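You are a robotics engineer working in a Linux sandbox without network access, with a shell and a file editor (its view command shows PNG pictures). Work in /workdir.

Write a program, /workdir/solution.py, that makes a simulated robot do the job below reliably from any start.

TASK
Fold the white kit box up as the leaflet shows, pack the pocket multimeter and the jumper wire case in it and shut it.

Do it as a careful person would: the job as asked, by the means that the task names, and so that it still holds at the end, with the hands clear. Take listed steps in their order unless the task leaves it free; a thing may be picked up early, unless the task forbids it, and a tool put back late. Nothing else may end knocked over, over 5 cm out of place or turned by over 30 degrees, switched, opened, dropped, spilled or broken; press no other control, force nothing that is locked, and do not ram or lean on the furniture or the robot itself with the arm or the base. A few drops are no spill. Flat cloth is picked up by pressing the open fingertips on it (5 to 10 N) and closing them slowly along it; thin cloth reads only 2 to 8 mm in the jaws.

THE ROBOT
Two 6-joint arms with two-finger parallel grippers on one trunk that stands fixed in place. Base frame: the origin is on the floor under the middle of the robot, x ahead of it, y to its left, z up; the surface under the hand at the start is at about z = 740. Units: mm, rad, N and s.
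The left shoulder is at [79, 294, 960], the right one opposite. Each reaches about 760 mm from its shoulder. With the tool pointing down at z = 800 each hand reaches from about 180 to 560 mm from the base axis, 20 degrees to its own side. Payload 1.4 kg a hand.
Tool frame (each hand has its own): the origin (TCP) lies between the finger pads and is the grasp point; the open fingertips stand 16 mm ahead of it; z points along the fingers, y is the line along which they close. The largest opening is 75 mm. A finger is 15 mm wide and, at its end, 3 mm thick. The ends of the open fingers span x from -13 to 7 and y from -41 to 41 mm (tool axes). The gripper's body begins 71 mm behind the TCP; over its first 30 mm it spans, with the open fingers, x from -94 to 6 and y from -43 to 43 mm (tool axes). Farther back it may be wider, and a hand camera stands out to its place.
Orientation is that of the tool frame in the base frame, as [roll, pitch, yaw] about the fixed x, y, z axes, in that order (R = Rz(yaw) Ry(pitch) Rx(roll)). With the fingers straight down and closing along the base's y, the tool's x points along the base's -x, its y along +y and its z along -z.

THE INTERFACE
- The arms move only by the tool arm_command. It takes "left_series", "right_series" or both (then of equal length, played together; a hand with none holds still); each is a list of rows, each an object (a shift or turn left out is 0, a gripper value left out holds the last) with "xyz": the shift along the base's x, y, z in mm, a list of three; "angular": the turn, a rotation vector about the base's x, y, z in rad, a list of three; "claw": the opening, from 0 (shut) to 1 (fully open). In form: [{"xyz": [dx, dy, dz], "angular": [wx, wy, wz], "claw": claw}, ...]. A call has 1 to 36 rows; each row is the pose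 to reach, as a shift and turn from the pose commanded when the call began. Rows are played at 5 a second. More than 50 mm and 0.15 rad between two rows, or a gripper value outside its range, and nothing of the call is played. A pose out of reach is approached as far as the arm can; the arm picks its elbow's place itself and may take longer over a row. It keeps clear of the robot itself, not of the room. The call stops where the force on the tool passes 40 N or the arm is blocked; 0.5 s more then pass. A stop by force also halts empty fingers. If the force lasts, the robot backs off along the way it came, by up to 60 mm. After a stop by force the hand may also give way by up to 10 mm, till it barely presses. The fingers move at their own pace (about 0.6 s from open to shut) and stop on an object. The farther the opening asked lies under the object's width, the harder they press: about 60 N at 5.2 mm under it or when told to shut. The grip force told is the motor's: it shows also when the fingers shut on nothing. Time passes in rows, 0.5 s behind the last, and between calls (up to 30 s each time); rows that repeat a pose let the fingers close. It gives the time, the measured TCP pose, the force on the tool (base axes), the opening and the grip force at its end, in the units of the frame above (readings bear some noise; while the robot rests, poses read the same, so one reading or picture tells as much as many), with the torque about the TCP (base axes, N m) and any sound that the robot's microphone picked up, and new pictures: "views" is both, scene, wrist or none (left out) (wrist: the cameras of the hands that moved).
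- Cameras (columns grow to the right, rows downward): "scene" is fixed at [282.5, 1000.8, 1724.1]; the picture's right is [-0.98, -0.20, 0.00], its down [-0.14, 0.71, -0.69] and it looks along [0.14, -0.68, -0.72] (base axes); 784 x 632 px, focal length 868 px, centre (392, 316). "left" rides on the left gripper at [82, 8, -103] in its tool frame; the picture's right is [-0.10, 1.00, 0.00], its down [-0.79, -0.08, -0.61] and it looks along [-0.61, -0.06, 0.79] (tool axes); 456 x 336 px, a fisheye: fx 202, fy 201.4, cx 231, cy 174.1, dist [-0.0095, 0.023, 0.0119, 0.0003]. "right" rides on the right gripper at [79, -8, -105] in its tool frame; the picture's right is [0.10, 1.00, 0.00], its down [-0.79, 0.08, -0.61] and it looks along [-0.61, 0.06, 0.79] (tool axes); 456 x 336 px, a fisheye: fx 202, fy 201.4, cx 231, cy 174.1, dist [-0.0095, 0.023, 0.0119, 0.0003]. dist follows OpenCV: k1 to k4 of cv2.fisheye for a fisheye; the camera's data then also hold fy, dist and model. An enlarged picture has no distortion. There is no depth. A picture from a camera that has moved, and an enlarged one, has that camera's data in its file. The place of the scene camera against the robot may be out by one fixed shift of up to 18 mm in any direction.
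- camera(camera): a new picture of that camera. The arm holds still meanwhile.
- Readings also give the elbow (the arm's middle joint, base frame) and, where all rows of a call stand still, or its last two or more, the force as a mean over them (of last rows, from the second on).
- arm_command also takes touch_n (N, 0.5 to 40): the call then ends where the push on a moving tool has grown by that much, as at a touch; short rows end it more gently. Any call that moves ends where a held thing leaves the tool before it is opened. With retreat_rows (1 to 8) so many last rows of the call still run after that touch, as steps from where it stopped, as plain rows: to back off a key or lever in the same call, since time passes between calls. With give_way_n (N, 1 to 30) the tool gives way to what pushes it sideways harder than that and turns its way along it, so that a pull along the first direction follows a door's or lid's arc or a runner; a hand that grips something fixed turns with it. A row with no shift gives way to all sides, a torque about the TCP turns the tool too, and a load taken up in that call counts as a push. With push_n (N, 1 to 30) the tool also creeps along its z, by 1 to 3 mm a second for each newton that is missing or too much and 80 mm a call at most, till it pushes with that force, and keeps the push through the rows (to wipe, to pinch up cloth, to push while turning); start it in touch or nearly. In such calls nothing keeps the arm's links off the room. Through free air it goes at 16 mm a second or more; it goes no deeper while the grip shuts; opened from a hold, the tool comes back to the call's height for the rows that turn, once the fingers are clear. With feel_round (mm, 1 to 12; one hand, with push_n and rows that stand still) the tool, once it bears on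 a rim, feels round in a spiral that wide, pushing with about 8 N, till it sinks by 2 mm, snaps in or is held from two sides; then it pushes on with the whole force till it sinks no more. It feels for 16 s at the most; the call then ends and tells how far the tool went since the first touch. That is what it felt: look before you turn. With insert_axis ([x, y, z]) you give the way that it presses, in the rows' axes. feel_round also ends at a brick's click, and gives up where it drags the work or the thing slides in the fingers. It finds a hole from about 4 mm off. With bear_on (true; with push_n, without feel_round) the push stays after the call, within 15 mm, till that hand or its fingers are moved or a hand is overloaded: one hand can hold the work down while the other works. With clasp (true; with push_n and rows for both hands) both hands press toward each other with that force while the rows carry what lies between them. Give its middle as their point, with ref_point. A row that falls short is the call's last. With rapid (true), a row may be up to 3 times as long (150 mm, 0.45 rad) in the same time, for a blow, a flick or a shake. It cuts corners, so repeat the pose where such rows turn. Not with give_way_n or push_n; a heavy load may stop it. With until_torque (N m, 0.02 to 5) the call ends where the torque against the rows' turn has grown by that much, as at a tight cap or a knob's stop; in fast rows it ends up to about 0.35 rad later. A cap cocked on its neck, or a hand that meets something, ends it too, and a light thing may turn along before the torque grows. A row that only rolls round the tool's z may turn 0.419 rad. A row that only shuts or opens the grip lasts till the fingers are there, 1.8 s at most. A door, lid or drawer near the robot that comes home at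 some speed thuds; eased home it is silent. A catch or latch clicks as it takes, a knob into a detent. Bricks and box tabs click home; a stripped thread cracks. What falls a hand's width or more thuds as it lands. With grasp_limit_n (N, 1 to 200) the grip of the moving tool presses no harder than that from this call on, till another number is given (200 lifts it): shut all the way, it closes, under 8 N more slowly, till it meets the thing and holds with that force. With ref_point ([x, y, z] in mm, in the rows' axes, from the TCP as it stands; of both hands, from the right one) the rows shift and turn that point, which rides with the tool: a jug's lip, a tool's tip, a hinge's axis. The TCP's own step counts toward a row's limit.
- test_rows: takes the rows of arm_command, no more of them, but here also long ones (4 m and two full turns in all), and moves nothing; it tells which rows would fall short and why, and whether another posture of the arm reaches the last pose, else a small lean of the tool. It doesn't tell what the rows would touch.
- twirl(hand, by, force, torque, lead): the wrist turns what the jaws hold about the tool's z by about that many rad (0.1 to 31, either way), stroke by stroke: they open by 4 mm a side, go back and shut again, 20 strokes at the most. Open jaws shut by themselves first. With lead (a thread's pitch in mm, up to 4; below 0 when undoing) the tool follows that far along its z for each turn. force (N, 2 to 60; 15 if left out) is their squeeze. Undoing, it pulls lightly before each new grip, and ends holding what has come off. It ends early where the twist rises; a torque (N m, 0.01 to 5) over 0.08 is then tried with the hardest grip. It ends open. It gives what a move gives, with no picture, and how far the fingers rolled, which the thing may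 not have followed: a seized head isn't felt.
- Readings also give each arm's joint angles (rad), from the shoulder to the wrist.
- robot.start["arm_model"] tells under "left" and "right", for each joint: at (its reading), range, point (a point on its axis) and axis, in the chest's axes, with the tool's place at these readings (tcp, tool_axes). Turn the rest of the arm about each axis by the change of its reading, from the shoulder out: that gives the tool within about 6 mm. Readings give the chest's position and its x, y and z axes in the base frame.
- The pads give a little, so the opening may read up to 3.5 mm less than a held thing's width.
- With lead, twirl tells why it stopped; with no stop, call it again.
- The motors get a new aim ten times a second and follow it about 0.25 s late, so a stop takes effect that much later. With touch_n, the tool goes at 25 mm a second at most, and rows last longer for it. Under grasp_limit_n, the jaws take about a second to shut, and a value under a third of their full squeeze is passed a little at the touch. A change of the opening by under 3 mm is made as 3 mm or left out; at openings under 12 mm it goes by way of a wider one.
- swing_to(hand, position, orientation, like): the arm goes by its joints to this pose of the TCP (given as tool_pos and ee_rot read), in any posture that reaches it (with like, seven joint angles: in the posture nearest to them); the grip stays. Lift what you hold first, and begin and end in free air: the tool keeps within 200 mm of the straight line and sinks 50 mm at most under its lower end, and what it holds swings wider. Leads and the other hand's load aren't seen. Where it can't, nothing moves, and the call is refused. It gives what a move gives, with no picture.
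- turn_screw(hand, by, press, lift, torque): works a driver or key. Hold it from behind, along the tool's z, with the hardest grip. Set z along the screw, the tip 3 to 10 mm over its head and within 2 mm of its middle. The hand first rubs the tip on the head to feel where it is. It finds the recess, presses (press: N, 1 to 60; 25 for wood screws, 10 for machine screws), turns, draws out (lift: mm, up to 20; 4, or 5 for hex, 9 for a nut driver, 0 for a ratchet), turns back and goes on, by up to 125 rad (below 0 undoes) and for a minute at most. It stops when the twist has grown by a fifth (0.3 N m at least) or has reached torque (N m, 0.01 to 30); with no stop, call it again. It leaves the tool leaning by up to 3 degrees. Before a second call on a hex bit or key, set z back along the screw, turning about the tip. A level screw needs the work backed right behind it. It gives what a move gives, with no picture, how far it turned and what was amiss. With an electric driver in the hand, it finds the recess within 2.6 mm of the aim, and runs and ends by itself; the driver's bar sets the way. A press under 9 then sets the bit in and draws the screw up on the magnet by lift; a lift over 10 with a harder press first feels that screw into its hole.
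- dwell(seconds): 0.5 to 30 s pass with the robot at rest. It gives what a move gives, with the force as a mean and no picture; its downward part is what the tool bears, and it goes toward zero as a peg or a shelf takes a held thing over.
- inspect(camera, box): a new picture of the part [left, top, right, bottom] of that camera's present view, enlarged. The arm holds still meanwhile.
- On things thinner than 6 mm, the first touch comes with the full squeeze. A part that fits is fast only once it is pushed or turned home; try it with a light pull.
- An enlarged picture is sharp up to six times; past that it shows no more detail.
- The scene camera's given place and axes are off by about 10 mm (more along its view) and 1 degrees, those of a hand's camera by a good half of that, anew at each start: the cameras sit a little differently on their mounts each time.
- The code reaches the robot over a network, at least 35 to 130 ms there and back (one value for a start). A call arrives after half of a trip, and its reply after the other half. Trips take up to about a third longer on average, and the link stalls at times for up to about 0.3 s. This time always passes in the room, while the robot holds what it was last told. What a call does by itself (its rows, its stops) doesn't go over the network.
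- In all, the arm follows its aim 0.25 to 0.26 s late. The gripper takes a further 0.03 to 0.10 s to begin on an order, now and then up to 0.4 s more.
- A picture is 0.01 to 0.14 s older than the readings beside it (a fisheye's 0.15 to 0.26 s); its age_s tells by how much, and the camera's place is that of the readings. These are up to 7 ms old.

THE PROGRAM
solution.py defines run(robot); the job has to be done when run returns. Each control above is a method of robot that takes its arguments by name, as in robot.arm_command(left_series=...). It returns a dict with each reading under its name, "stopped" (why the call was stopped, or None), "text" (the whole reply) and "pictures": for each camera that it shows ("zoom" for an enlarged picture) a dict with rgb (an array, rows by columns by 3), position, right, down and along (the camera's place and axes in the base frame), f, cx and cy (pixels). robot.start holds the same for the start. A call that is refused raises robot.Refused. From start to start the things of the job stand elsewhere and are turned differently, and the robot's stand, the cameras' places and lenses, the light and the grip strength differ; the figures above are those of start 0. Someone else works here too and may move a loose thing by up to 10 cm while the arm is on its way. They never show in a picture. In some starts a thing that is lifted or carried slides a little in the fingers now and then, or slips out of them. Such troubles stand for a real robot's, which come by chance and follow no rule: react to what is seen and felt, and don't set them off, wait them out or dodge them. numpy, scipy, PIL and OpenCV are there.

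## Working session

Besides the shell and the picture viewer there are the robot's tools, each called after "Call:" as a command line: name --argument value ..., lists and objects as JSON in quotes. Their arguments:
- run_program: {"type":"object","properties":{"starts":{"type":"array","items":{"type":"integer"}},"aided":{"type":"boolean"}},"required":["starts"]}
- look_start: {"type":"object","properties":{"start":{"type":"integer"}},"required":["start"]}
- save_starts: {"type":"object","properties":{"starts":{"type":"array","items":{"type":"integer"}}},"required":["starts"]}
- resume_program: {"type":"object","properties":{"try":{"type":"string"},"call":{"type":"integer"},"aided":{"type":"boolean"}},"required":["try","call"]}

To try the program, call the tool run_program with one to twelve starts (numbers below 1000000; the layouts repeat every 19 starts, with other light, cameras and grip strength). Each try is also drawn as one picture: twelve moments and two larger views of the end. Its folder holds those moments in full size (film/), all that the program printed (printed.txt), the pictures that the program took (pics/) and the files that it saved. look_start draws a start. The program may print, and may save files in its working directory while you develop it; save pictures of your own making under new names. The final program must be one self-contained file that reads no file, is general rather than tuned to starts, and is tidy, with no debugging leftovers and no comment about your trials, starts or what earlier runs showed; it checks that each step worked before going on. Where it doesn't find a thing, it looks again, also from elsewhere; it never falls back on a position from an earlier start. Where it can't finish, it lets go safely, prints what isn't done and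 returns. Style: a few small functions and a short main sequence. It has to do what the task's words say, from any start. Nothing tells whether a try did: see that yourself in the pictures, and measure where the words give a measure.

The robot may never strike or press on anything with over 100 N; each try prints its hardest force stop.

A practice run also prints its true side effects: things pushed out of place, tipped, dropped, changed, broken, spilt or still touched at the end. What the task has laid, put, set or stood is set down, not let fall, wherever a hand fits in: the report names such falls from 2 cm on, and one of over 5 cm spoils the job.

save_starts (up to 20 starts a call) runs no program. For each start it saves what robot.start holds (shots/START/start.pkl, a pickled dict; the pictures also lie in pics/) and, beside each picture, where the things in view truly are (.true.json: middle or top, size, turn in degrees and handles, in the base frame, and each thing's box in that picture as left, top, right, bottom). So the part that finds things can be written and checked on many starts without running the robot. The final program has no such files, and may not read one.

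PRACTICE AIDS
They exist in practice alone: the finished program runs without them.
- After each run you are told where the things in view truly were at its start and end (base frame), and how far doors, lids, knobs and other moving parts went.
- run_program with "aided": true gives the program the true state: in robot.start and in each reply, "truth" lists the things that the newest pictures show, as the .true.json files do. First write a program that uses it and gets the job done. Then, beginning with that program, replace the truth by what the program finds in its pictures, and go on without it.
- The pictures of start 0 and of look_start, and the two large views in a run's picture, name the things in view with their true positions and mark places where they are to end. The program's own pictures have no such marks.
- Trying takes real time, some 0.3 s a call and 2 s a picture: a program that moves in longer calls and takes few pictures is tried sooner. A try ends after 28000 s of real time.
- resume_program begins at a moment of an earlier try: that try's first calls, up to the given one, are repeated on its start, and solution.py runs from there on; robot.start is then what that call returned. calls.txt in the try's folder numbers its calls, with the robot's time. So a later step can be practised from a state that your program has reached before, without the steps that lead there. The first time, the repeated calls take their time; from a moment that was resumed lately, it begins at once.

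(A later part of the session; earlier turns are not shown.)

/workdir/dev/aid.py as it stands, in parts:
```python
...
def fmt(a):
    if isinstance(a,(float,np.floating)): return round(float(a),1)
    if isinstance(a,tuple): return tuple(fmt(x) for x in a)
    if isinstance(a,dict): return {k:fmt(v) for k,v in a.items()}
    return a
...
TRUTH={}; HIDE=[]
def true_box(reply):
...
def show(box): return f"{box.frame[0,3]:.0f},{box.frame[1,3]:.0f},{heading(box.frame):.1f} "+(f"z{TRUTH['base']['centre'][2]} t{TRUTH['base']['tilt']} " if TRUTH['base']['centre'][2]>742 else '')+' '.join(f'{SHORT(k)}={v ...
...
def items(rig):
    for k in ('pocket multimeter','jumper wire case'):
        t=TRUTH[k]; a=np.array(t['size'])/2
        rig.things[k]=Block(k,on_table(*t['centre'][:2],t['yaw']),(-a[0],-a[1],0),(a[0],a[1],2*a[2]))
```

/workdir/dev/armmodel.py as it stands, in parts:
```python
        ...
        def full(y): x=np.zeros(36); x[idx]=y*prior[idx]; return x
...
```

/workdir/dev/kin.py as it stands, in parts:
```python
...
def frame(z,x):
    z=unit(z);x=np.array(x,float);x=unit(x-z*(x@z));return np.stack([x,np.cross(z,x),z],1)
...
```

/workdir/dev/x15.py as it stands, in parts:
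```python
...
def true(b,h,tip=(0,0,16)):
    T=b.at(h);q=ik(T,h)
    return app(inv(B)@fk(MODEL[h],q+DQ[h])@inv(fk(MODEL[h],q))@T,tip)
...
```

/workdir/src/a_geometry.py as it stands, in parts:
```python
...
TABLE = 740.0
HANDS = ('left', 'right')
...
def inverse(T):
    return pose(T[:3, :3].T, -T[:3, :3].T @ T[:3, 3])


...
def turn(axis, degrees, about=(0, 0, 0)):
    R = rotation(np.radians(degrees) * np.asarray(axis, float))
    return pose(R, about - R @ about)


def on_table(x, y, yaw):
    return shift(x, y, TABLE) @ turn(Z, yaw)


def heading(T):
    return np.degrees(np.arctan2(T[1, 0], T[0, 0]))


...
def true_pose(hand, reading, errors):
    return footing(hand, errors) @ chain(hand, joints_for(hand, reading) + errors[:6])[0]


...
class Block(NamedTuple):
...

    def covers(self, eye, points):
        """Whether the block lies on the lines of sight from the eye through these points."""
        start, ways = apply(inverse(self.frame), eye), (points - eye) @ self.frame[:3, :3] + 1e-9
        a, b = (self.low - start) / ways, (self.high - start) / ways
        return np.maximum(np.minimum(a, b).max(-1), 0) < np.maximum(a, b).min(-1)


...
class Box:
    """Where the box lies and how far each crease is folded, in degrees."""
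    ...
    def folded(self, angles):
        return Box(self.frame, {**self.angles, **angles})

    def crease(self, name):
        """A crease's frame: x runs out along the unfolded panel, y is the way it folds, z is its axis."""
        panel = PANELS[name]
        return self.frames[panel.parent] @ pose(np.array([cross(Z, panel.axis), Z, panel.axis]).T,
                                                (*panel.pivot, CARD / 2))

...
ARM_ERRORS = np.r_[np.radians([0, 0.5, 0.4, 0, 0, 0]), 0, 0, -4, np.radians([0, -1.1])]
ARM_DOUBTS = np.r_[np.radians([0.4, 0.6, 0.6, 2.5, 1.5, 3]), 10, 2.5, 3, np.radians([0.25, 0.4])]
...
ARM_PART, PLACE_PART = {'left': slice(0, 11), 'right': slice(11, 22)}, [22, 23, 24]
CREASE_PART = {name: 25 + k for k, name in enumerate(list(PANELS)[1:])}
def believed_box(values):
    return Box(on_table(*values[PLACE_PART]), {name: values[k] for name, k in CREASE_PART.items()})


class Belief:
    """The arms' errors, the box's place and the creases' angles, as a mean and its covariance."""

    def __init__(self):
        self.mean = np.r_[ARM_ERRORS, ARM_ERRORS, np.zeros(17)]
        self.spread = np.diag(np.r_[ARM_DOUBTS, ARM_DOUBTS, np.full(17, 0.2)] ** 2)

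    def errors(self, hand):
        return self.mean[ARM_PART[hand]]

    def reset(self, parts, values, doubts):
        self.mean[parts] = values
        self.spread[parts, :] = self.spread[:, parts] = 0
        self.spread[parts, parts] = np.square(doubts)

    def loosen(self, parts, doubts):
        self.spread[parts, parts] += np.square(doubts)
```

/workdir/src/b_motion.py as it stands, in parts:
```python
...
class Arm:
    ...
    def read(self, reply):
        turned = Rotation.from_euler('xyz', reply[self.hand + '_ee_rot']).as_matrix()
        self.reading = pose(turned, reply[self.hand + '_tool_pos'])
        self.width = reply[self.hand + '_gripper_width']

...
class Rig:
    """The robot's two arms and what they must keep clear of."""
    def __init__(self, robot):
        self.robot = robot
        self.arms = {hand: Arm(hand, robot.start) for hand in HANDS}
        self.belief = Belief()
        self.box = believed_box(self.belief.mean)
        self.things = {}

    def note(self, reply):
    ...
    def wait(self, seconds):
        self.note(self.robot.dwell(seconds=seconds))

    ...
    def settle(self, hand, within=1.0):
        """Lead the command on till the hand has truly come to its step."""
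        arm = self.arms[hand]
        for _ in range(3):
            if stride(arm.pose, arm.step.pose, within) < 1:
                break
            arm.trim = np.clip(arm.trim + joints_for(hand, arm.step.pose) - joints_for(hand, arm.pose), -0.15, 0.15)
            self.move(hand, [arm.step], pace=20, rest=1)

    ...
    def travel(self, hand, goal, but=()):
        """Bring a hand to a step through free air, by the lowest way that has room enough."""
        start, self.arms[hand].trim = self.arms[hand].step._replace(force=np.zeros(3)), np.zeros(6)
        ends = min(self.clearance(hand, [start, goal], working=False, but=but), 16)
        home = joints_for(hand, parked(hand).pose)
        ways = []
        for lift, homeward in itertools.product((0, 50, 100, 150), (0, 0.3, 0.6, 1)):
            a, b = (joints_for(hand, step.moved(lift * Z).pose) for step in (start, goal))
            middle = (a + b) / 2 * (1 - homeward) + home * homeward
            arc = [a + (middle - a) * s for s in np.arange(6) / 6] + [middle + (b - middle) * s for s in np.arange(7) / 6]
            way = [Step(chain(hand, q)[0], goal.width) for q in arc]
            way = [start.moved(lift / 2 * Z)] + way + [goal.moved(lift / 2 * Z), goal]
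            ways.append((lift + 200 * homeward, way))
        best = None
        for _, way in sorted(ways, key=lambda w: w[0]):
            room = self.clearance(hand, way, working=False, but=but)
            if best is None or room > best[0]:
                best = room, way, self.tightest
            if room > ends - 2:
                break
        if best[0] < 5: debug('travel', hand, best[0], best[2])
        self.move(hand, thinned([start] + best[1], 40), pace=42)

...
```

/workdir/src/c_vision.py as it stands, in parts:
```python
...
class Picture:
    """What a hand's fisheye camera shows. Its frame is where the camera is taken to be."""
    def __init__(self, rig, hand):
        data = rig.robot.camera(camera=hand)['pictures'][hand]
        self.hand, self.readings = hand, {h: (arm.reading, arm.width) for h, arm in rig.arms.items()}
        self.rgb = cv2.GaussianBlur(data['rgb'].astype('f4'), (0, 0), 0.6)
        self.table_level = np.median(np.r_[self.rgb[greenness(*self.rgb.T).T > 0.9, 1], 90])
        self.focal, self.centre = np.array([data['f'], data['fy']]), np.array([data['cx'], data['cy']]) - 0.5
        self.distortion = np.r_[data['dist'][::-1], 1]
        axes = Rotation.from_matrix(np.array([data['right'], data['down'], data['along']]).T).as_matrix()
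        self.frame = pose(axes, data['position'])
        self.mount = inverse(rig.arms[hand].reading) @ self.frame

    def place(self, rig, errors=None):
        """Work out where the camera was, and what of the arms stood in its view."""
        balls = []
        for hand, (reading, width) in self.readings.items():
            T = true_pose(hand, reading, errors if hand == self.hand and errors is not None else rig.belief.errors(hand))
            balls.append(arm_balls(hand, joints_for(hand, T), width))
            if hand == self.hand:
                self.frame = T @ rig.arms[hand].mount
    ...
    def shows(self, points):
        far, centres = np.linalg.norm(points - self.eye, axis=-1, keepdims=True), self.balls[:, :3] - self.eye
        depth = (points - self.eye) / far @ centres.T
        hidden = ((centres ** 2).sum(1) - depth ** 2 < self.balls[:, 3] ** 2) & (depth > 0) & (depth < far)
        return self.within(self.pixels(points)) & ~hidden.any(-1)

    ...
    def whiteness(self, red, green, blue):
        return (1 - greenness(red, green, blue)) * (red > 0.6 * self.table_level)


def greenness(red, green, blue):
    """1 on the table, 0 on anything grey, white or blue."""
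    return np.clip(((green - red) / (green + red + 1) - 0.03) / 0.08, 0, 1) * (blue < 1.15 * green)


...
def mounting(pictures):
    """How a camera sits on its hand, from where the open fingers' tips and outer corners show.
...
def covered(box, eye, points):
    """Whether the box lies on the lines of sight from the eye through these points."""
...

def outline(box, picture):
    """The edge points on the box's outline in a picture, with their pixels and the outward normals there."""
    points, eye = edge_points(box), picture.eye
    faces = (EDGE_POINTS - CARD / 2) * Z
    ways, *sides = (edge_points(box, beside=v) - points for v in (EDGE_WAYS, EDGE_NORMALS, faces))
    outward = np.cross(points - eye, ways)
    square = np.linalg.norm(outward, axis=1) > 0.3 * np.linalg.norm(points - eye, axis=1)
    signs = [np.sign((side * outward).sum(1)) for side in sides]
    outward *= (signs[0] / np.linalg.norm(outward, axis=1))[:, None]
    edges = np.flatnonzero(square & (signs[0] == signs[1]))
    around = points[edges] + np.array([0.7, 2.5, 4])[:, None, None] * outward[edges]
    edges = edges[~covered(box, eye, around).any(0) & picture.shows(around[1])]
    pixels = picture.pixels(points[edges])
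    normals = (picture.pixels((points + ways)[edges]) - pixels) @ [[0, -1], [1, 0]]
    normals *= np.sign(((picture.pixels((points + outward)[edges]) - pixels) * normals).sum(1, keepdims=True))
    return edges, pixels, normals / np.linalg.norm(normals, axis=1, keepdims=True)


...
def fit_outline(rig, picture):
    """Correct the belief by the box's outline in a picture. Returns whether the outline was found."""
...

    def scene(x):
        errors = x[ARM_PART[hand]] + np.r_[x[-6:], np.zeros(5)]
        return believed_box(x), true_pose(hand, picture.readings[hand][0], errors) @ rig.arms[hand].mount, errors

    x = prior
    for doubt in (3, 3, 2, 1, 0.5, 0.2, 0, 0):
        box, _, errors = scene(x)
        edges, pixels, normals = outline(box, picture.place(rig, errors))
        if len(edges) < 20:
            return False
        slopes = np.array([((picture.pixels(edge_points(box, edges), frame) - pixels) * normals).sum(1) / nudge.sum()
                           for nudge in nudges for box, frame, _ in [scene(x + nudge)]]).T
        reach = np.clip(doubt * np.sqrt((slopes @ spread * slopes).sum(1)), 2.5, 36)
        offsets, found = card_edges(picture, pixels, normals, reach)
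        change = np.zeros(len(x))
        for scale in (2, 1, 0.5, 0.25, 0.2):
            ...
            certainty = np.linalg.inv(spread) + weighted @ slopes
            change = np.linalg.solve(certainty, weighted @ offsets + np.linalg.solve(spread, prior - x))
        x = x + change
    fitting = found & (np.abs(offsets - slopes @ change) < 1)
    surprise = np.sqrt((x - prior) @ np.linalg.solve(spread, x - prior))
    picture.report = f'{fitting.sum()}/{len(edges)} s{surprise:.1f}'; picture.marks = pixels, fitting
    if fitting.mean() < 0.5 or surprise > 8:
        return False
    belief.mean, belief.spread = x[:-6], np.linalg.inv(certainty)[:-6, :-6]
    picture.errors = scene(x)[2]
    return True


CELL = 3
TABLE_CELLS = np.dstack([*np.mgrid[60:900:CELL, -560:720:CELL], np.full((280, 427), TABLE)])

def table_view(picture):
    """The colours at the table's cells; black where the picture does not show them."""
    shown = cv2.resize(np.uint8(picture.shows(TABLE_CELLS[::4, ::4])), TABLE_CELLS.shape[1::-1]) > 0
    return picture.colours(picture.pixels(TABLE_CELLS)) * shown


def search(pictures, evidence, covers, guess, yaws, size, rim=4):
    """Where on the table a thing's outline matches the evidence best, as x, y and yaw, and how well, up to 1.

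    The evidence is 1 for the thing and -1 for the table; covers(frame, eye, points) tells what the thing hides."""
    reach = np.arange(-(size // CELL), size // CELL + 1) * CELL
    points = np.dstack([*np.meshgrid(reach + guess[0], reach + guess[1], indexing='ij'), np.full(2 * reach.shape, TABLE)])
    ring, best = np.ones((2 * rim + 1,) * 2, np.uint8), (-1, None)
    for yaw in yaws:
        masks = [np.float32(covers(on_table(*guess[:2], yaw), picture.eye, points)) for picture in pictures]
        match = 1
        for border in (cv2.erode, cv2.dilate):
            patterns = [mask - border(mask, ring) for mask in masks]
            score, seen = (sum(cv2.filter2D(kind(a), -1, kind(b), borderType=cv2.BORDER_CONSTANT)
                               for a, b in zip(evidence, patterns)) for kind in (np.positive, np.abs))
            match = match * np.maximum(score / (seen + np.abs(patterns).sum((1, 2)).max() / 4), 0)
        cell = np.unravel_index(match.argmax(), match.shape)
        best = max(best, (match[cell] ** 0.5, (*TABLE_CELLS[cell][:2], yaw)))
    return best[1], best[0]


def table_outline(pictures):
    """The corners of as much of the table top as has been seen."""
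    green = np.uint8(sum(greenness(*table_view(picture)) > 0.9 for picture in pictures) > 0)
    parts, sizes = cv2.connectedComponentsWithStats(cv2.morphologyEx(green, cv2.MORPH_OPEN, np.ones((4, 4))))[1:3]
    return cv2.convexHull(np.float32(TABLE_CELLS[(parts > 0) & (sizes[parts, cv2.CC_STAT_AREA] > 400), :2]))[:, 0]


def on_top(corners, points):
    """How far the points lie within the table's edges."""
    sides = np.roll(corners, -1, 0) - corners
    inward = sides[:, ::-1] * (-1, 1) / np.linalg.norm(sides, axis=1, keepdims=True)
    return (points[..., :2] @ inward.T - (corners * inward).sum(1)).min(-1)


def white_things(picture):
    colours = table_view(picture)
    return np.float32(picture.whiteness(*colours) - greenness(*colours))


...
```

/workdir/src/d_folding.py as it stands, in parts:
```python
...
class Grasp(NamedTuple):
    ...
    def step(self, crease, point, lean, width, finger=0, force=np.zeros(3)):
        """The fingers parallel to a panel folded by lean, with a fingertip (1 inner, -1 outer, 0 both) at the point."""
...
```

View /workdir/m.png

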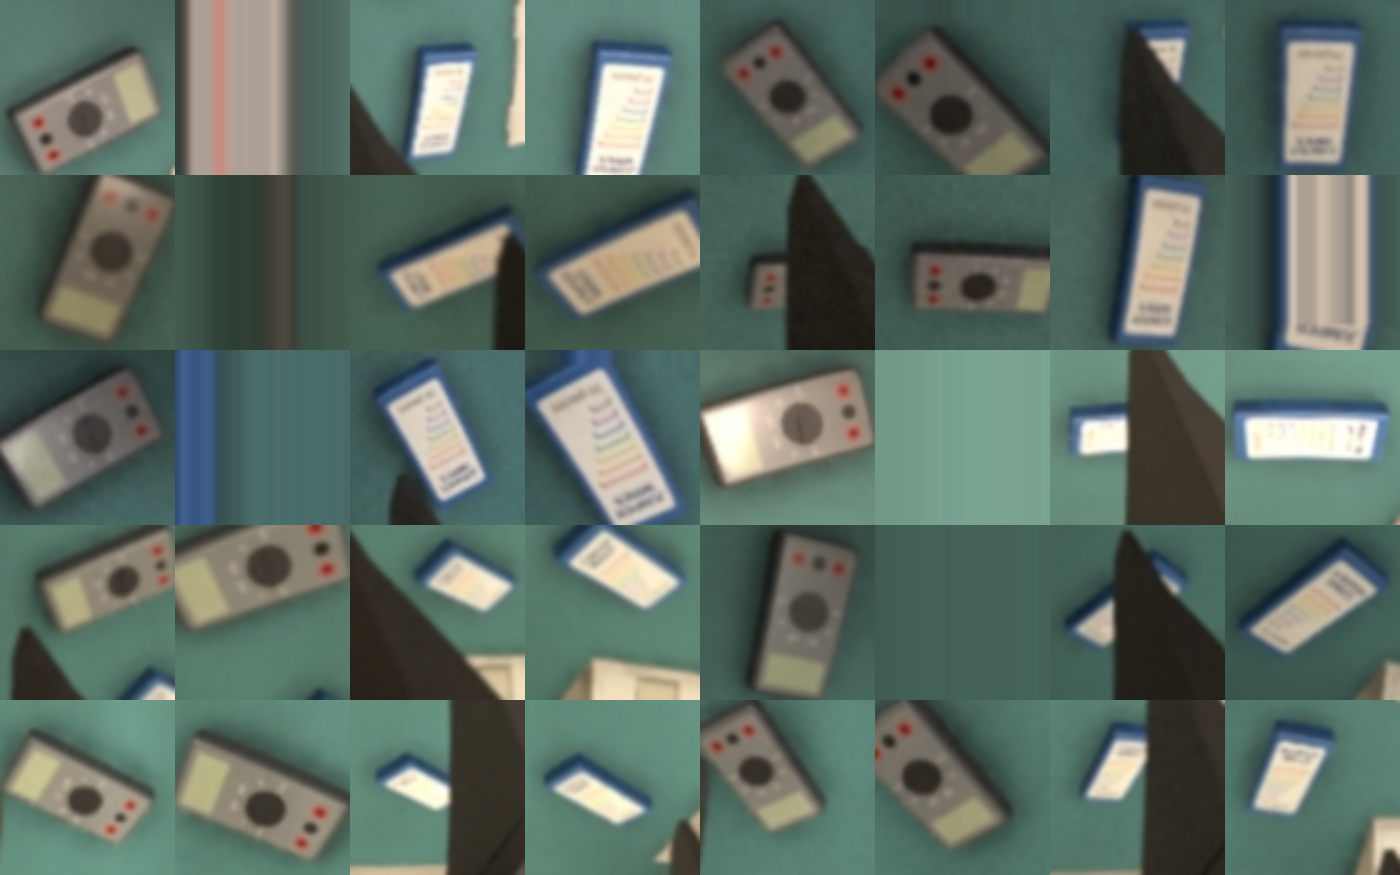

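```bash
cd /workdir; cp -r src dev/src_076; python - <<'E'
s=open('src/a_geometry.py').read()
a=s.index("class Belief:")
s=s[:a]+'''class Belief:
    """The arms' errors, the box's place and the creases' angles, as a mean and its covariance."""

    def __init__(self):
        self.update(np.r_[ARM_ERRORS, ARM_ERRORS, np.zeros(17)],
                    np.diag(np.r_[ARM_DOUBTS, ARM_DOUBTS, np.full(17, 0.2)] ** 2))

    def update(self, mean, spread):
        self.mean, self.spread, self.box = mean, spread, believed_box(mean)

    def errors(self, hand):
        return self.mean[ARM_PART[hand]].copy()

    def reset(self, parts, values, doubts):
        mean, spread = self.mean.copy(), self.spread.copy()
        mean[parts] = values
        spread[parts, :] = spread[:, parts] = 0
        spread[parts, parts] = np.square(doubts)
        self.update(mean, spread)

    def expect(self, angles, doubt=8):
        self.reset([CREASE_PART[name] for name in angles], list(angles.values()), doubt)

    def loosen(self):
        """Allow for the box having slid a little, and for its folds having crept."""
        self.spread += np.diag(np.r_[np.zeros(22), 3, 3, 1, 0.015 * self.mean[25:]] ** 2)
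'''
open('src/a_geometry.py','w').write(s)

s=open('src/b_motion.py').read()
s=s.replace('''        self.box = believed_box(self.belief.mean)
        self.things = {}
''','''        self.things = {}  # blocks, by name
        self.table = None  # the corners of its top

    @property
    def box(self):
        return self.belief.box
''')
s=s.replace('''        start, self.arms[hand].trim = self.arms[hand].step._replace(force=np.zeros(3)), np.zeros(6)
''','''        arm = self.arms[hand]
        start, arm.trim, arm.errors = arm.step._replace(force=np.zeros(3)), np.zeros(6), self.belief.errors(hand)
''')
open('src/b_motion.py','w').write(s)

s=open('src/c_vision.py').read()
s=s.replace('''        data = rig.robot.camera(camera=hand)['pictures'][hand]
''','''        rig.wait(0.5)
        data = rig.robot.camera(camera=hand)['pictures'][hand]
''')
s=s.replace('''        self.mount = inverse(rig.arms[hand].reading) @ self.frame

    def place(self, rig, errors=None):
        """Work out where the camera was, and what of the arms stood in its view."""
        balls = []
        for hand, (reading, width) in self.readings.items():
            T = true_pose(hand, reading, errors if hand == self.hand and errors is not None else rig.belief.errors(hand))
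''','''        self.mount = inverse(rig.arms[hand].reading) @ self.frame
        self.errors = None  # of its arm in this posture, once they are known

    def place(self, rig, errors=None):
        """Work out where the camera was, and what of the arms stood in its view."""
        balls, errors = [], self.errors if errors is None else errors
        for hand, (reading, width) in self.readings.items():
            T = true_pose(hand, reading, errors if hand == self.hand and errors is not None else rig.belief.errors(hand))
''')
s=s.replace('''def outline(box, picture):
    """The edge points on the box's outline in a picture, with their pixels and the outward normals there."""
''','''def bare(rig, eye, points, but=None):
    """Whether the lines of sight through these points go on to the table, past the things on it."""
    if rig.table is None:
        return np.ones(points.shape[:-1], bool)
    ground = eye + (points - eye) * (eye[2] - TABLE) / np.maximum(eye[2] - points[..., 2:], 1)
    hidden = [block.grown(6).covers(eye, points) for name, block in rig.things.items() if name != but]
    return (on_top(rig.table, ground) > 6) & ~np.any(hidden, 0)


def outline(rig, box, picture):
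    """The edge points where the box stands out against the table, with their pixels and the outward normals there."""
''')
s=s.replace("& picture.shows(around[1])]","& picture.shows(around[1]) & bare(rig, eye, around[1])]")
s=s.replace("outline(box, picture.place(rig, errors))","outline(rig, box, picture.place(rig, errors))")
s=s.replace('''    belief.mean, belief.spread = x[:-6], np.linalg.inv(certainty)[:-6, :-6]
''','''    belief.update(x[:-6], np.linalg.inv(certainty)[:-6, :-6])
''')
a=s.index("def white_things")
s=s[:a]+'''def white_things(rig, picture, but=None):
    """1 at the table's cells that something white hides, -1 at those that show."""
    colours = table_view(picture.place(rig))
    return np.float32(picture.whiteness(*colours) - greenness(*colours)) * bare(rig, picture.eye, TABLE_CELLS, but)


def find_box(rig, pictures, guess, turns):
    """Search for the box, as far as it is believed to be folded, and fit its outline."""
    evidence, angles = [white_things(rig, picture) for picture in pictures], rig.box.angles
    place, match = search(pictures, evidence, lambda frame, eye, points: covered(Box(frame, angles), eye, points),
                          guess, guess[2] + turns, 340)
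    debug(' box', np.array(place), round(match, 2))
    if match > 0.25:
        rig.belief.reset(PLACE_PART, place, (8, 8, 3))
    return match > 0.25 and fit_outline(rig, pictures[0])


def gauge(rig, picture, name):
    """The angle at which a panel hides just what it does of the table. Where several do, the expected one."""
    evidence, expected = white_things(rig, picture), rig.box.angles[name]
    near = (evidence != 0) & (np.linalg.norm(TABLE_CELLS - rig.box.crease(name)[:3, 3], axis=-1) < 260)
    return max([expected, *range(-18, 121, 6)], key=lambda angle: evidence[near] @ covered(
        rig.box.folded({name: angle}), picture.eye, TABLE_CELLS[near]) - 20 * (angle != expected) - abs(angle - expected) / 5)


def leaflet_at(frame, thickness=150):
    return Block('leaflet', frame @ turn(Y, 27), (0, -210, 0), (thickness, 210, 297))


def find_leaflet(rig, pictures):
    evidence = [white_things(rig, p) * ~covered(rig.box, p.eye, TABLE_CELLS) for p in pictures]
    place = 620, 150, 0
    for turns in (range(-40, 41, 5), range(-6, 7, 2), range(-2, 3)):
        place, match = search(pictures, evidence, lambda frame, eye, points: leaflet_at(frame, 3).covers(eye, points),
                              place, place[2] + np.array(turns), 300)
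    debug(' leaflet', np.array(place), round(match, 2))
    if match > 0.3:
        rig.things['leaflet'] = leaflet_at(on_table(*place))
    return match > 0.3


ITEM_SIZES = {'pocket multimeter': (54, 108, 23), 'jumper wire case': (50, 115, 18)}


def item_at(name, frame):
    width, length, height = ITEM_SIZES[name]
    return Block(name, frame, (-width / 2, -length / 2, 0), (width / 2, length / 2, height))


def find_item(rig, name, pictures):
    """Search the table for an item by its outline. The case is the one with blue on it."""
    evidence = []
    for picture in pictures:
        red, green, blue = table_view(picture.place(rig))
        bluish = cv2.blur(np.float32((blue > 1.25 * green) & (blue > 1.5 * red)), (25, 25)) > 0.015
        shown = (green > 0) & bare(rig, picture.eye, TABLE_CELLS, name) & ~covered(rig.box, picture.eye, TABLE_CELLS)
        evidence.append(np.float32(1 - 2 * greenness(red, green, blue)) * shown * (bluish == (name == 'jumper wire case')))
    place = 450, -200, 0
    for turns in (range(0, 180, 10), range(-8, 9, 2), range(-2, 3)):
        place, match = search(pictures, evidence, lambda frame, eye, points: item_at(name, frame).covers(eye, points),
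                              place, place[2] + np.array(turns), 110, rim=3)
    debug(' item', name, np.array(place), round(match, 2))
    rig.match = match
    if match > 0.45:
        rig.things[name] = item_at(name, on_table(*place))
    return match > 0.45
'''
s=s.replace('''    def covers(self''','''    def covers(self''')
open('src/c_vision.py','w').write(s)
s=open('src/a_geometry.py').read()
s=s.replace('''    def covers(self''','''    def grown(self, margin):
        return self._replace(low=np.subtract(self.low, margin), high=np.add(self.high, margin))

    def covers(self''')
open('src/a_geometry.py','w').write(s)
E
cat > dev/replay.py <<'E'
exec(open('/workdir/dev/aid.py').read())
import time,sys
class Replay:
    def __init__(s,D): s.start=D[0]['reply']
    def camera(s,camera): return dict(pictures={camera:s.d['pic']})
    def dwell(s,seconds): return {**s.d['reply'],'text':'time'}
def load(n):
    D=pickle.load(open(f'/workdir/runs/076_start{n}/data.pkl','rb')); TRUTH.clear(); box=true_box(dict(truth=[t for d in D for t in d['truth']]))
    rig=Rig(Replay(D)); P={h:[] for h in HANDS}
    for d in D[1:]:
        rig.robot.d=d; P[d['cam']].append(Picture(rig,d['cam']))
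    return rig,box,P
E
cat > dev/t.py <<'E'
exec(open('/workdir/dev/replay.py').read())
QUIET=('x',); LOG=[]
def debug(*a): LOG.append(a)
for n in range(10):
    rig,box,P=load(n); t=time.time(); out=[]; LOG.clear()
    for h in HANDS: rig.arms[h].mount=mounting(P[h][:5])
    ok=find_box(rig,[P['left'][2],P['left'][0]],(380,100,0),np.arange(-45,46,5))
    pics=P['left'][:5]+P['right'][2:5]+P['right'][:2]
    f=[fit_outline(rig,p) for p in pics]
    rig.table=table_outline([p.place(rig) for p in P['left'][:3]+P['right'][:3]]); find_leaflet(rig,P['left'][:3])
    d=rig.box.frame[:2,3]-box.frame[:2,3]
    out=[ok,sum(f),d,*[str(l[-1]) for l in LOG[2:4]]]
    for k in list(ITEM_SIZES)[::-1]:
        find_item(rig,k,P['right'][:3]); T=TRUTH[k]; b=rig.things.get(k)
        out+=[str(round(rig.match,2)),b and np.r_[b.frame[:2,3]-d-T['centre'][:2],(heading(b.frame)-T['yaw']+90)%180-90]]
    print(n,*[fmt(o) for o in out],round(time.time()-t,1))
E
python dev/t.py
```

```text
0 True 10 [-1.7 -0.8] 0.57 0.73 0.69 [-0.3  1.8  1. ] 0.71 [-3.3  0.8 -1. ] 15.8
1 True 10 [-1.  -1.4] 0.54 0.77 0.69 [ 3.  -0.6  0. ] 0.63 [-4.   2.4 -1. ] 16.7
2 True 10 [-3.8 -0.2] 0.52 0.77 0.84 [-1.2  0.2  0. ] 0.66 [ 0.8  0.2 -2. ] 16.6
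3 True 10 [ 2.4 -1.6] 0.65 0.73 0.65 [ 3.6  2.6 -7. ] 0.65 [-0.4 -1.4  3. ] 15.8
4 True 10 [-2.2  1.2] 0.35 0.78 0.62 [ 5.2  2.8 -5. ] 0.47 [ 1.2  2.8 -6. ] 15.3
5 True 10 [-0.2  1.6] 0.6 0.82 0.68 [ 0.2  1.4 -1. ] 0.56 [-1.8  3.4 -3. ] 15.5
6 True 10 [ 0.8 -0.5] 0.44 0.83 0.71 [0.2 0.5 0. ] 0.53 [-153.8  303.5   -2. ] 15.3
7 True 10 [7.9 0.7] 0.32 0.82 0.66 [0.1 1.3 0. ] 0.73 [-0.9  3.3  0. ] 15.1
8 True 10 [ 2.3 -3.3] 0.48 0.82 0.63 [-0.3  2.3  2. ] 0.44 None 15.9
9 False 0 [-338.8  139. ] 0.33 0.52 0.48 [ 335.8 -153.     6. ] 0.39 None 14.3
```

```bash
cd /workdir; cat > dev/t2.py <<'E'
exec(open('/workdir/dev/replay.py').read())
rows=[]
for n in (9,7,6,8):
    rig,box,P=load(n); row=[]
    for h in HANDS: rig.arms[h].mount=mounting(P[h][:5])
    if n in (9,7):
        for p in P['left'][:4]: row.append(white_things(rig,p))
    else:
        rig.belief.reset(PLACE_PART,np.r_[box.frame[:2,3],heading(box.frame)],(25,25,5))
        f=[fit_outline(rig,p) for p in P['left'][:5]+P['right'][2:5]+P['right'][:2]]
        rig.table=table_outline([p.place(rig) for p in P['left'][:3]+P['right'][:3]]); find_leaflet(rig,P['left'][:3]); find_item(rig,'jumper wire case',P['right'][:3])
        _s=search
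        def search(p,e,*a,**k): row[:]=e+[0*e[0]]; return _s(p,e,*a,**k)
        find_item(rig,'pocket multimeter',P['right'][:3]); search=_s
    rows.append(np.hstack([r[::-1,::-1] for r in row]))
cv2.imwrite('/workdir/m.png',np.uint8(127+127*np.vstack(rows)))
E
python dev/t2.py
```

```text
(no output)
```

View /workdir/m.png

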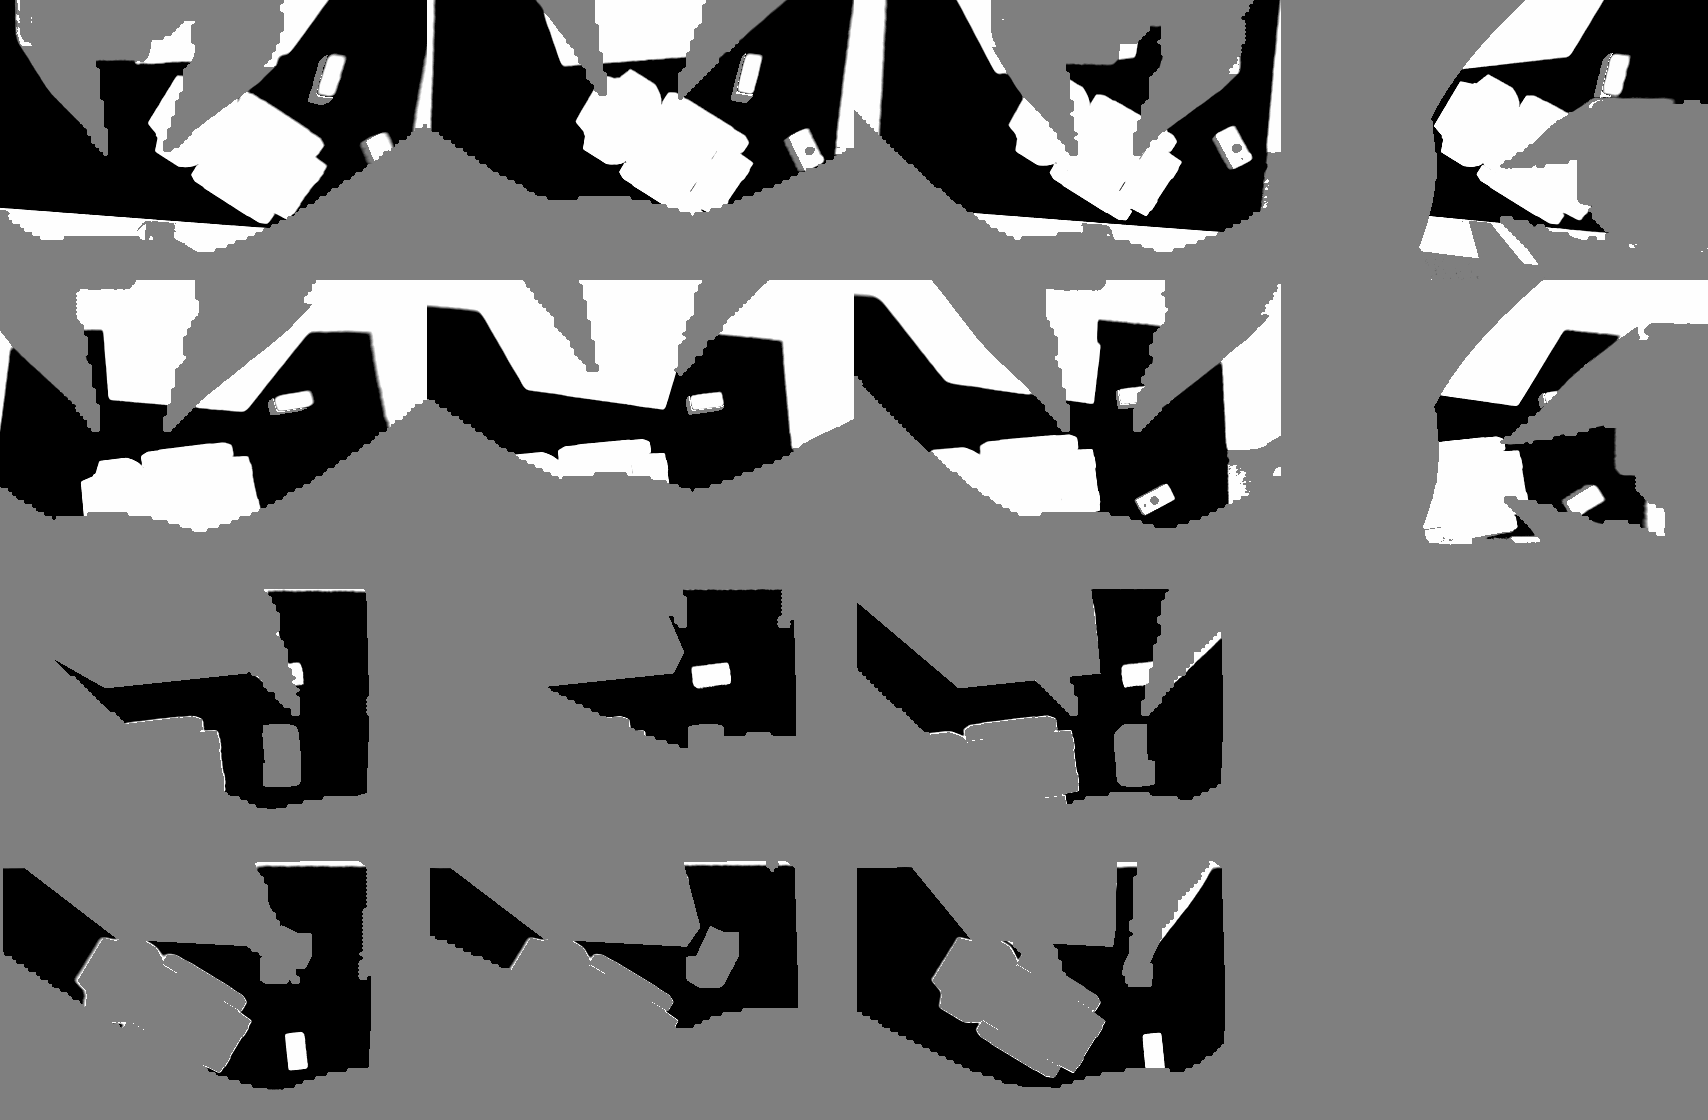

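```bash
cd /workdir; python - <<'E'
s=open('src/c_vision.py').read()
a=s.index("def find_box"); b=s.index("def gauge")
s=s[:a]+'''def find_box(rig, picture, turns):
    """Search a picture for the box, as far as it is believed to be folded, and fit its outline."""
    evidence, angles, before = [white_things(rig, picture)], rig.box.angles, (rig.belief.mean, rig.belief.spread)
    place = rig.belief.mean[PLACE_PART]
    for yaws, rim in ((turns, 7), (np.arange(-3, 4, 2), 4)):
        place, match = search([picture], evidence, lambda frame, eye, points: covered(Box(frame, angles), eye, points),
                              place, place[2] + yaws, 340, rim)
    debug(' box', np.array(place), str(round(match, 2)))
    rig.belief.reset(PLACE_PART, place, (12, 12, 4))
    if match > 0.25 and fit_outline(rig, picture):
        return True
    rig.belief.update(*before)
    return False


'''+s[b:]
s=s.replace("    ring, best = np.ones((2 * rim + 1,) * 2, np.uint8), (-1, None)\n","    ring, best = np.ones((2 * rim + 1,) * 2, np.uint8), (-1, None)\n    evidence = [cv2.medianBlur(signs, 5) for signs in evidence]\n")
s=s.replace(".max() / 4), 0)",".max() / 2), 0)")
s=s.replace("    if match > 0.45:\n","    if match > 0.4:\n").replace("return match > 0.45","return match > 0.4")
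open('src/c_vision.py','w').write(s)
s=open('dev/t.py').read()
s=s.replace("    ok=find_box(rig,[P['left'][2],P['left'][0]],(380,100,0),np.arange(-45,46,5))\n","""    ok=''
    for p in P['left'][:4]:
        rig.belief=Belief(); rig.belief.reset(PLACE_PART,(380,100,0),1); r=find_box(rig,p,np.arange(-48,49,6)); p.errors=None
        ok+=f"{int(r)}:{LOG[-1][-1]}:{np.linalg.norm(rig.box.frame[:2,3]-box.frame[:2,3]):.0f} "
    rig.belief=Belief(); rig.belief.reset(PLACE_PART,(380,100,0),1)
    any(find_box(rig,p,np.arange(-48,49,6)) for p in P['left'][:4])
""").replace("*[str(l[-1]) for l in LOG[2:4]]","str(LOG[-1][-1])")
open('dev/t.py','w').write(s)
E
python dev/t.py
```

```text
0 1:0.5:1 1:0.44:3 1:0.45:2 1:0.36:7  10 [-0.1 -0.8] 0.65 0.62 [1.1 1.8 2. ] 0.63 [-1.9  0.8 -1. ] 22.0
1 1:0.49:2 1:0.44:2 1:0.49:5 1:0.33:0  10 [-1.1 -1.1] 0.68 0.6 [3.1 2.1 1. ] 0.54 [-0.9  2.1 -1. ] 21.7
2 1:0.45:4 1:0.42:2 1:0.4:1 1:0.43:3  10 [-1.1 -0. ] 0.7 0.75 [-0.9  0.   0. ] 0.57 [1.1 0.  0. ] 22.9
3 1:0.47:8 1:0.57:8 1:0.42:7 1:0.38:2  10 [ 4.1 -0.9] 0.57 0.57 [ 4.9  1.9 -8. ] 0.58 [-2.1  0.9  5. ] 23.0
4 1:0.31:19 1:0.35:5 1:0.5:9 1:0.33:10  10 [2.8 3.2] 0.65 0.55 [ 6.2  3.8 -6. ] 0.41 [ 2.2  0.8 -6. ] 22.8
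5 1:0.46:10 1:0.45:6 1:0.41:3 1:0.27:6  10 [-2.5  1.6] 0.62 0.57 [ 2.5 -1.6 -2. ] 0.49 [-2.5  3.4 -4. ] 23.1
6 1:0.51:2 1:0.39:9 1:0.4:10 1:0.33:6  10 [-5.3 -0.1] 0.71 0.6 [0.3 3.1 0. ] 0.33 None 23.4
7 1:0.41:6 1:0.38:14 1:0.36:17 1:0.31:10  10 [ 2.1 -0.8] 0.56 0.53 [-0.1 -0.2  0. ] 0.66 [1.9 1.8 0. ] 23.9
8 1:0.53:9 1:0.47:5 1:0.52:13 1:0.44:5  10 [ 5.4 -2.7] 0.56 0.51 [2.6 1.7 3. ] 0.4 [584.6  75.7  84. ] 22.7
9 0:0.2:133 0:0.18:133 1:0.47:14 1:0.36:19  10 [-4.3  1.7] 0.64 0.46 [4.3 5.3 6. ] 0.42 [-0.7 -1.7  1. ] 24.6
```

```bash
cd /workdir; cat > dev/t2.py <<'E'
exec(open('/workdir/dev/replay.py').read())
rows=[]
for n in (6,8,4,9):
    rig,box,P=load(n); row=[]
    for h in HANDS: rig.arms[h].mount=mounting(P[h][:5])
    rig.belief.reset(PLACE_PART,np.r_[box.frame[:2,3],heading(box.frame)],(25,25,5))
    f=[fit_outline(rig,p) for p in P['left'][:5]+P['right'][2:5]+P['right'][:2]]
    rig.table=table_outline([p.place(rig) for p in P['left'][:3]+P['right'][:3]]); find_leaflet(rig,P['left'][:3]); find_item(rig,'jumper wire case',P['right'][:3])
    _s=search; T=TRUTH['pocket multimeter']; b=item_at('pocket multimeter',on_table(*T['centre'][:2],T['yaw'])); i,j=np.int32((np.array(T['centre'][:2])-(60,-560))/3)
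    def search(p,e,*a,**k):
        row[:]=[np.dstack([x,x,b.covers(q.eye,TABLE_CELLS)*1.-.5])[i-40:i+40,j-40:j+40] for x,q in zip(e,p)]; r=_s(p,e,*a,**k); print(fmt(r[0]),round(r[1],2),end=' '); return r
    find_item(rig,'pocket multimeter',P['right'][:3]); search=_s; print(T['centre'],T['yaw'])
    rows.append(np.hstack([r[::-1,::-1] for r in row]))
cv2.imwrite('/workdir/m.png',cv2.resize(np.uint8(127+127*np.vstack([np.hstack(rows[:2]),np.hstack(rows[2:])])),None,fx=2.5,fy=2.5))
E
python dev/t2.py
```

```text
(546.0, -137.0, np.int64(10)) 0.61 (534.0, -140.0, np.int64(6)) 0.34 (537.0, -140.0, np.int64(8)) 0.35 [552.0, -140.0, 751.0] 7.0
(849.0, -113.0, np.int64(0)) 0.46 (849.0, -110.0, np.int64(0)) 0.42 (849.0, -110.0, np.int64(0)) 0.42 [262.0, -174.0, 751.0] -84.0
(453.0, -314.0, np.int64(150)) 0.53 (453.0, -311.0, np.int64(148)) 0.4 (453.0, -311.0, np.int64(148)) 0.41 [454.0, -315.0, 751.0] 154.0
(456.0, -347.0, np.int64(120)) 0.63 (459.0, -341.0, np.int64(128)) 0.41 (459.0, -341.0, np.int64(128)) 0.42 [461.0, -344.0, 751.0] -59.0
```

View /workdir/m.png

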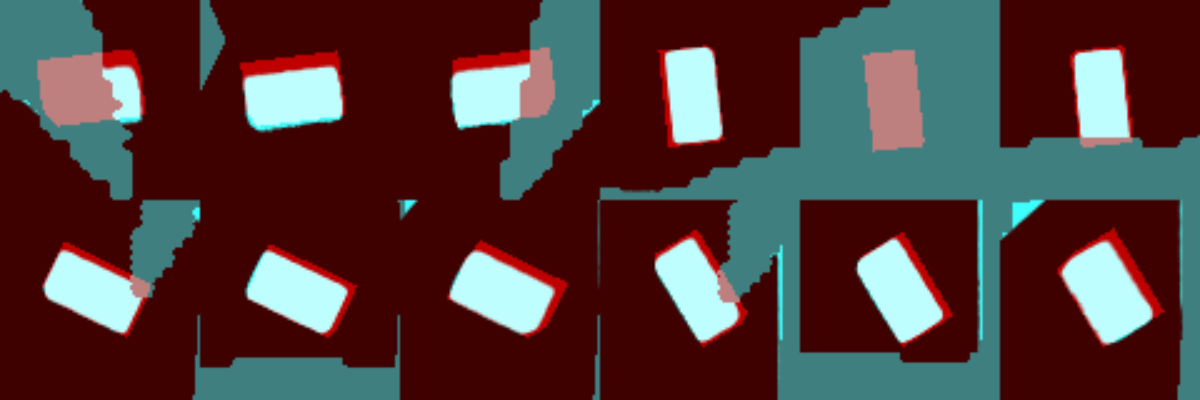

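```bash
cd /workdir; sed -i "s/np.mgrid\[60:900:CELL, -560:720:CELL\], np.full((280, 427), TABLE)/np.mgrid[60:800:CELL, -560:720:CELL], np.full((247, 427), TABLE)/; s/'pocket multimeter': (54, 108, 23)/'pocket multimeter': (54, 108, 16)/" src/c_vision.py; python - <<'E'
s=open('/workdir/dev/t.py').read()
a=s.index("    ok=''"); b=s.index("    rig.belief=Belief(); rig.belief.reset(PLACE_PART,(380,100,0),1)\n    any")
s=s[:a]+"    ok=''\n"+s[b:]
open('/workdir/dev/t.py','w').write(s)
E
python dev/t.py; python -c "
import json
for t in json.load(open('shots/15/pics/000_scene.true.json'))['things']:
    if 'kit box' not in t['name']: print({k:v for k,v in t.items() if k!='box'})"
```

```text
0  10 [-0.1 -0.8] 0.63 0.62 [1.1 1.8 2. ] 0.74 [-1.9  0.8  0. ] 12.3
1  10 [-1.1 -1.1] 0.68 0.6 [3.1 2.1 1. ] 0.7 [-0.9  2.1  1. ] 12.2
2  10 [-1.1 -0. ] 0.69 0.76 [-0.9  0.   0. ] 0.7 [1.1 0.  0. ] 11.6
3  10 [ 3.9 -0.8] 0.59 0.57 [ 5.1  1.8 -8. ] 0.76 [1.1 0.8 0. ] 12.3
4  10 [2.8 3.2] 0.59 0.55 [ 6.2  3.8 -6. ] 0.72 [5.2 0.8 1. ] 12.7
5  10 [-2.5  1.6] 0.64 0.56 [ 2.5 -1.6 -2. ] 0.71 [0.5 0.4 0. ] 12.1
6  10 [-5.3 -0.1] 0.71 0.6 [0.3 3.1 0. ] 0.62 [2.3 3.1 0. ] 12.1
7  10 [ 2.1 -0.8] 0.56 0.53 [-0.1 -0.2  0. ] 0.74 [ 1.9  1.8 -1. ] 12.9
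8  10 [ 5.4 -2.7] 0.56 0.51 [2.6 1.7 3. ] 0.62 [-0.4  3.7  0. ] 13.1
9  10 [-4.3  1.7] 0.61 0.46 [4.3 5.3 6. ] 0.7 [ 2.3 -1.7  1. ] 18.9
{'name': 'pocket multimeter', 'centre': [339.0, -268.0, 751.0], 'size': [54.0, 108.0, 23.0], 'yaw': -165.0, 'tilt': 0, 'foot_top_z': [740.0, 763.0]}
{'name': 'jumper wire case', 'centre': [467.0, -211.0, 749.0], 'size': [50.0, 115.0, 18.0], 'yaw': 131.0, 'tilt': 0, 'foot_top_z': [740.0, 758.0]}
```

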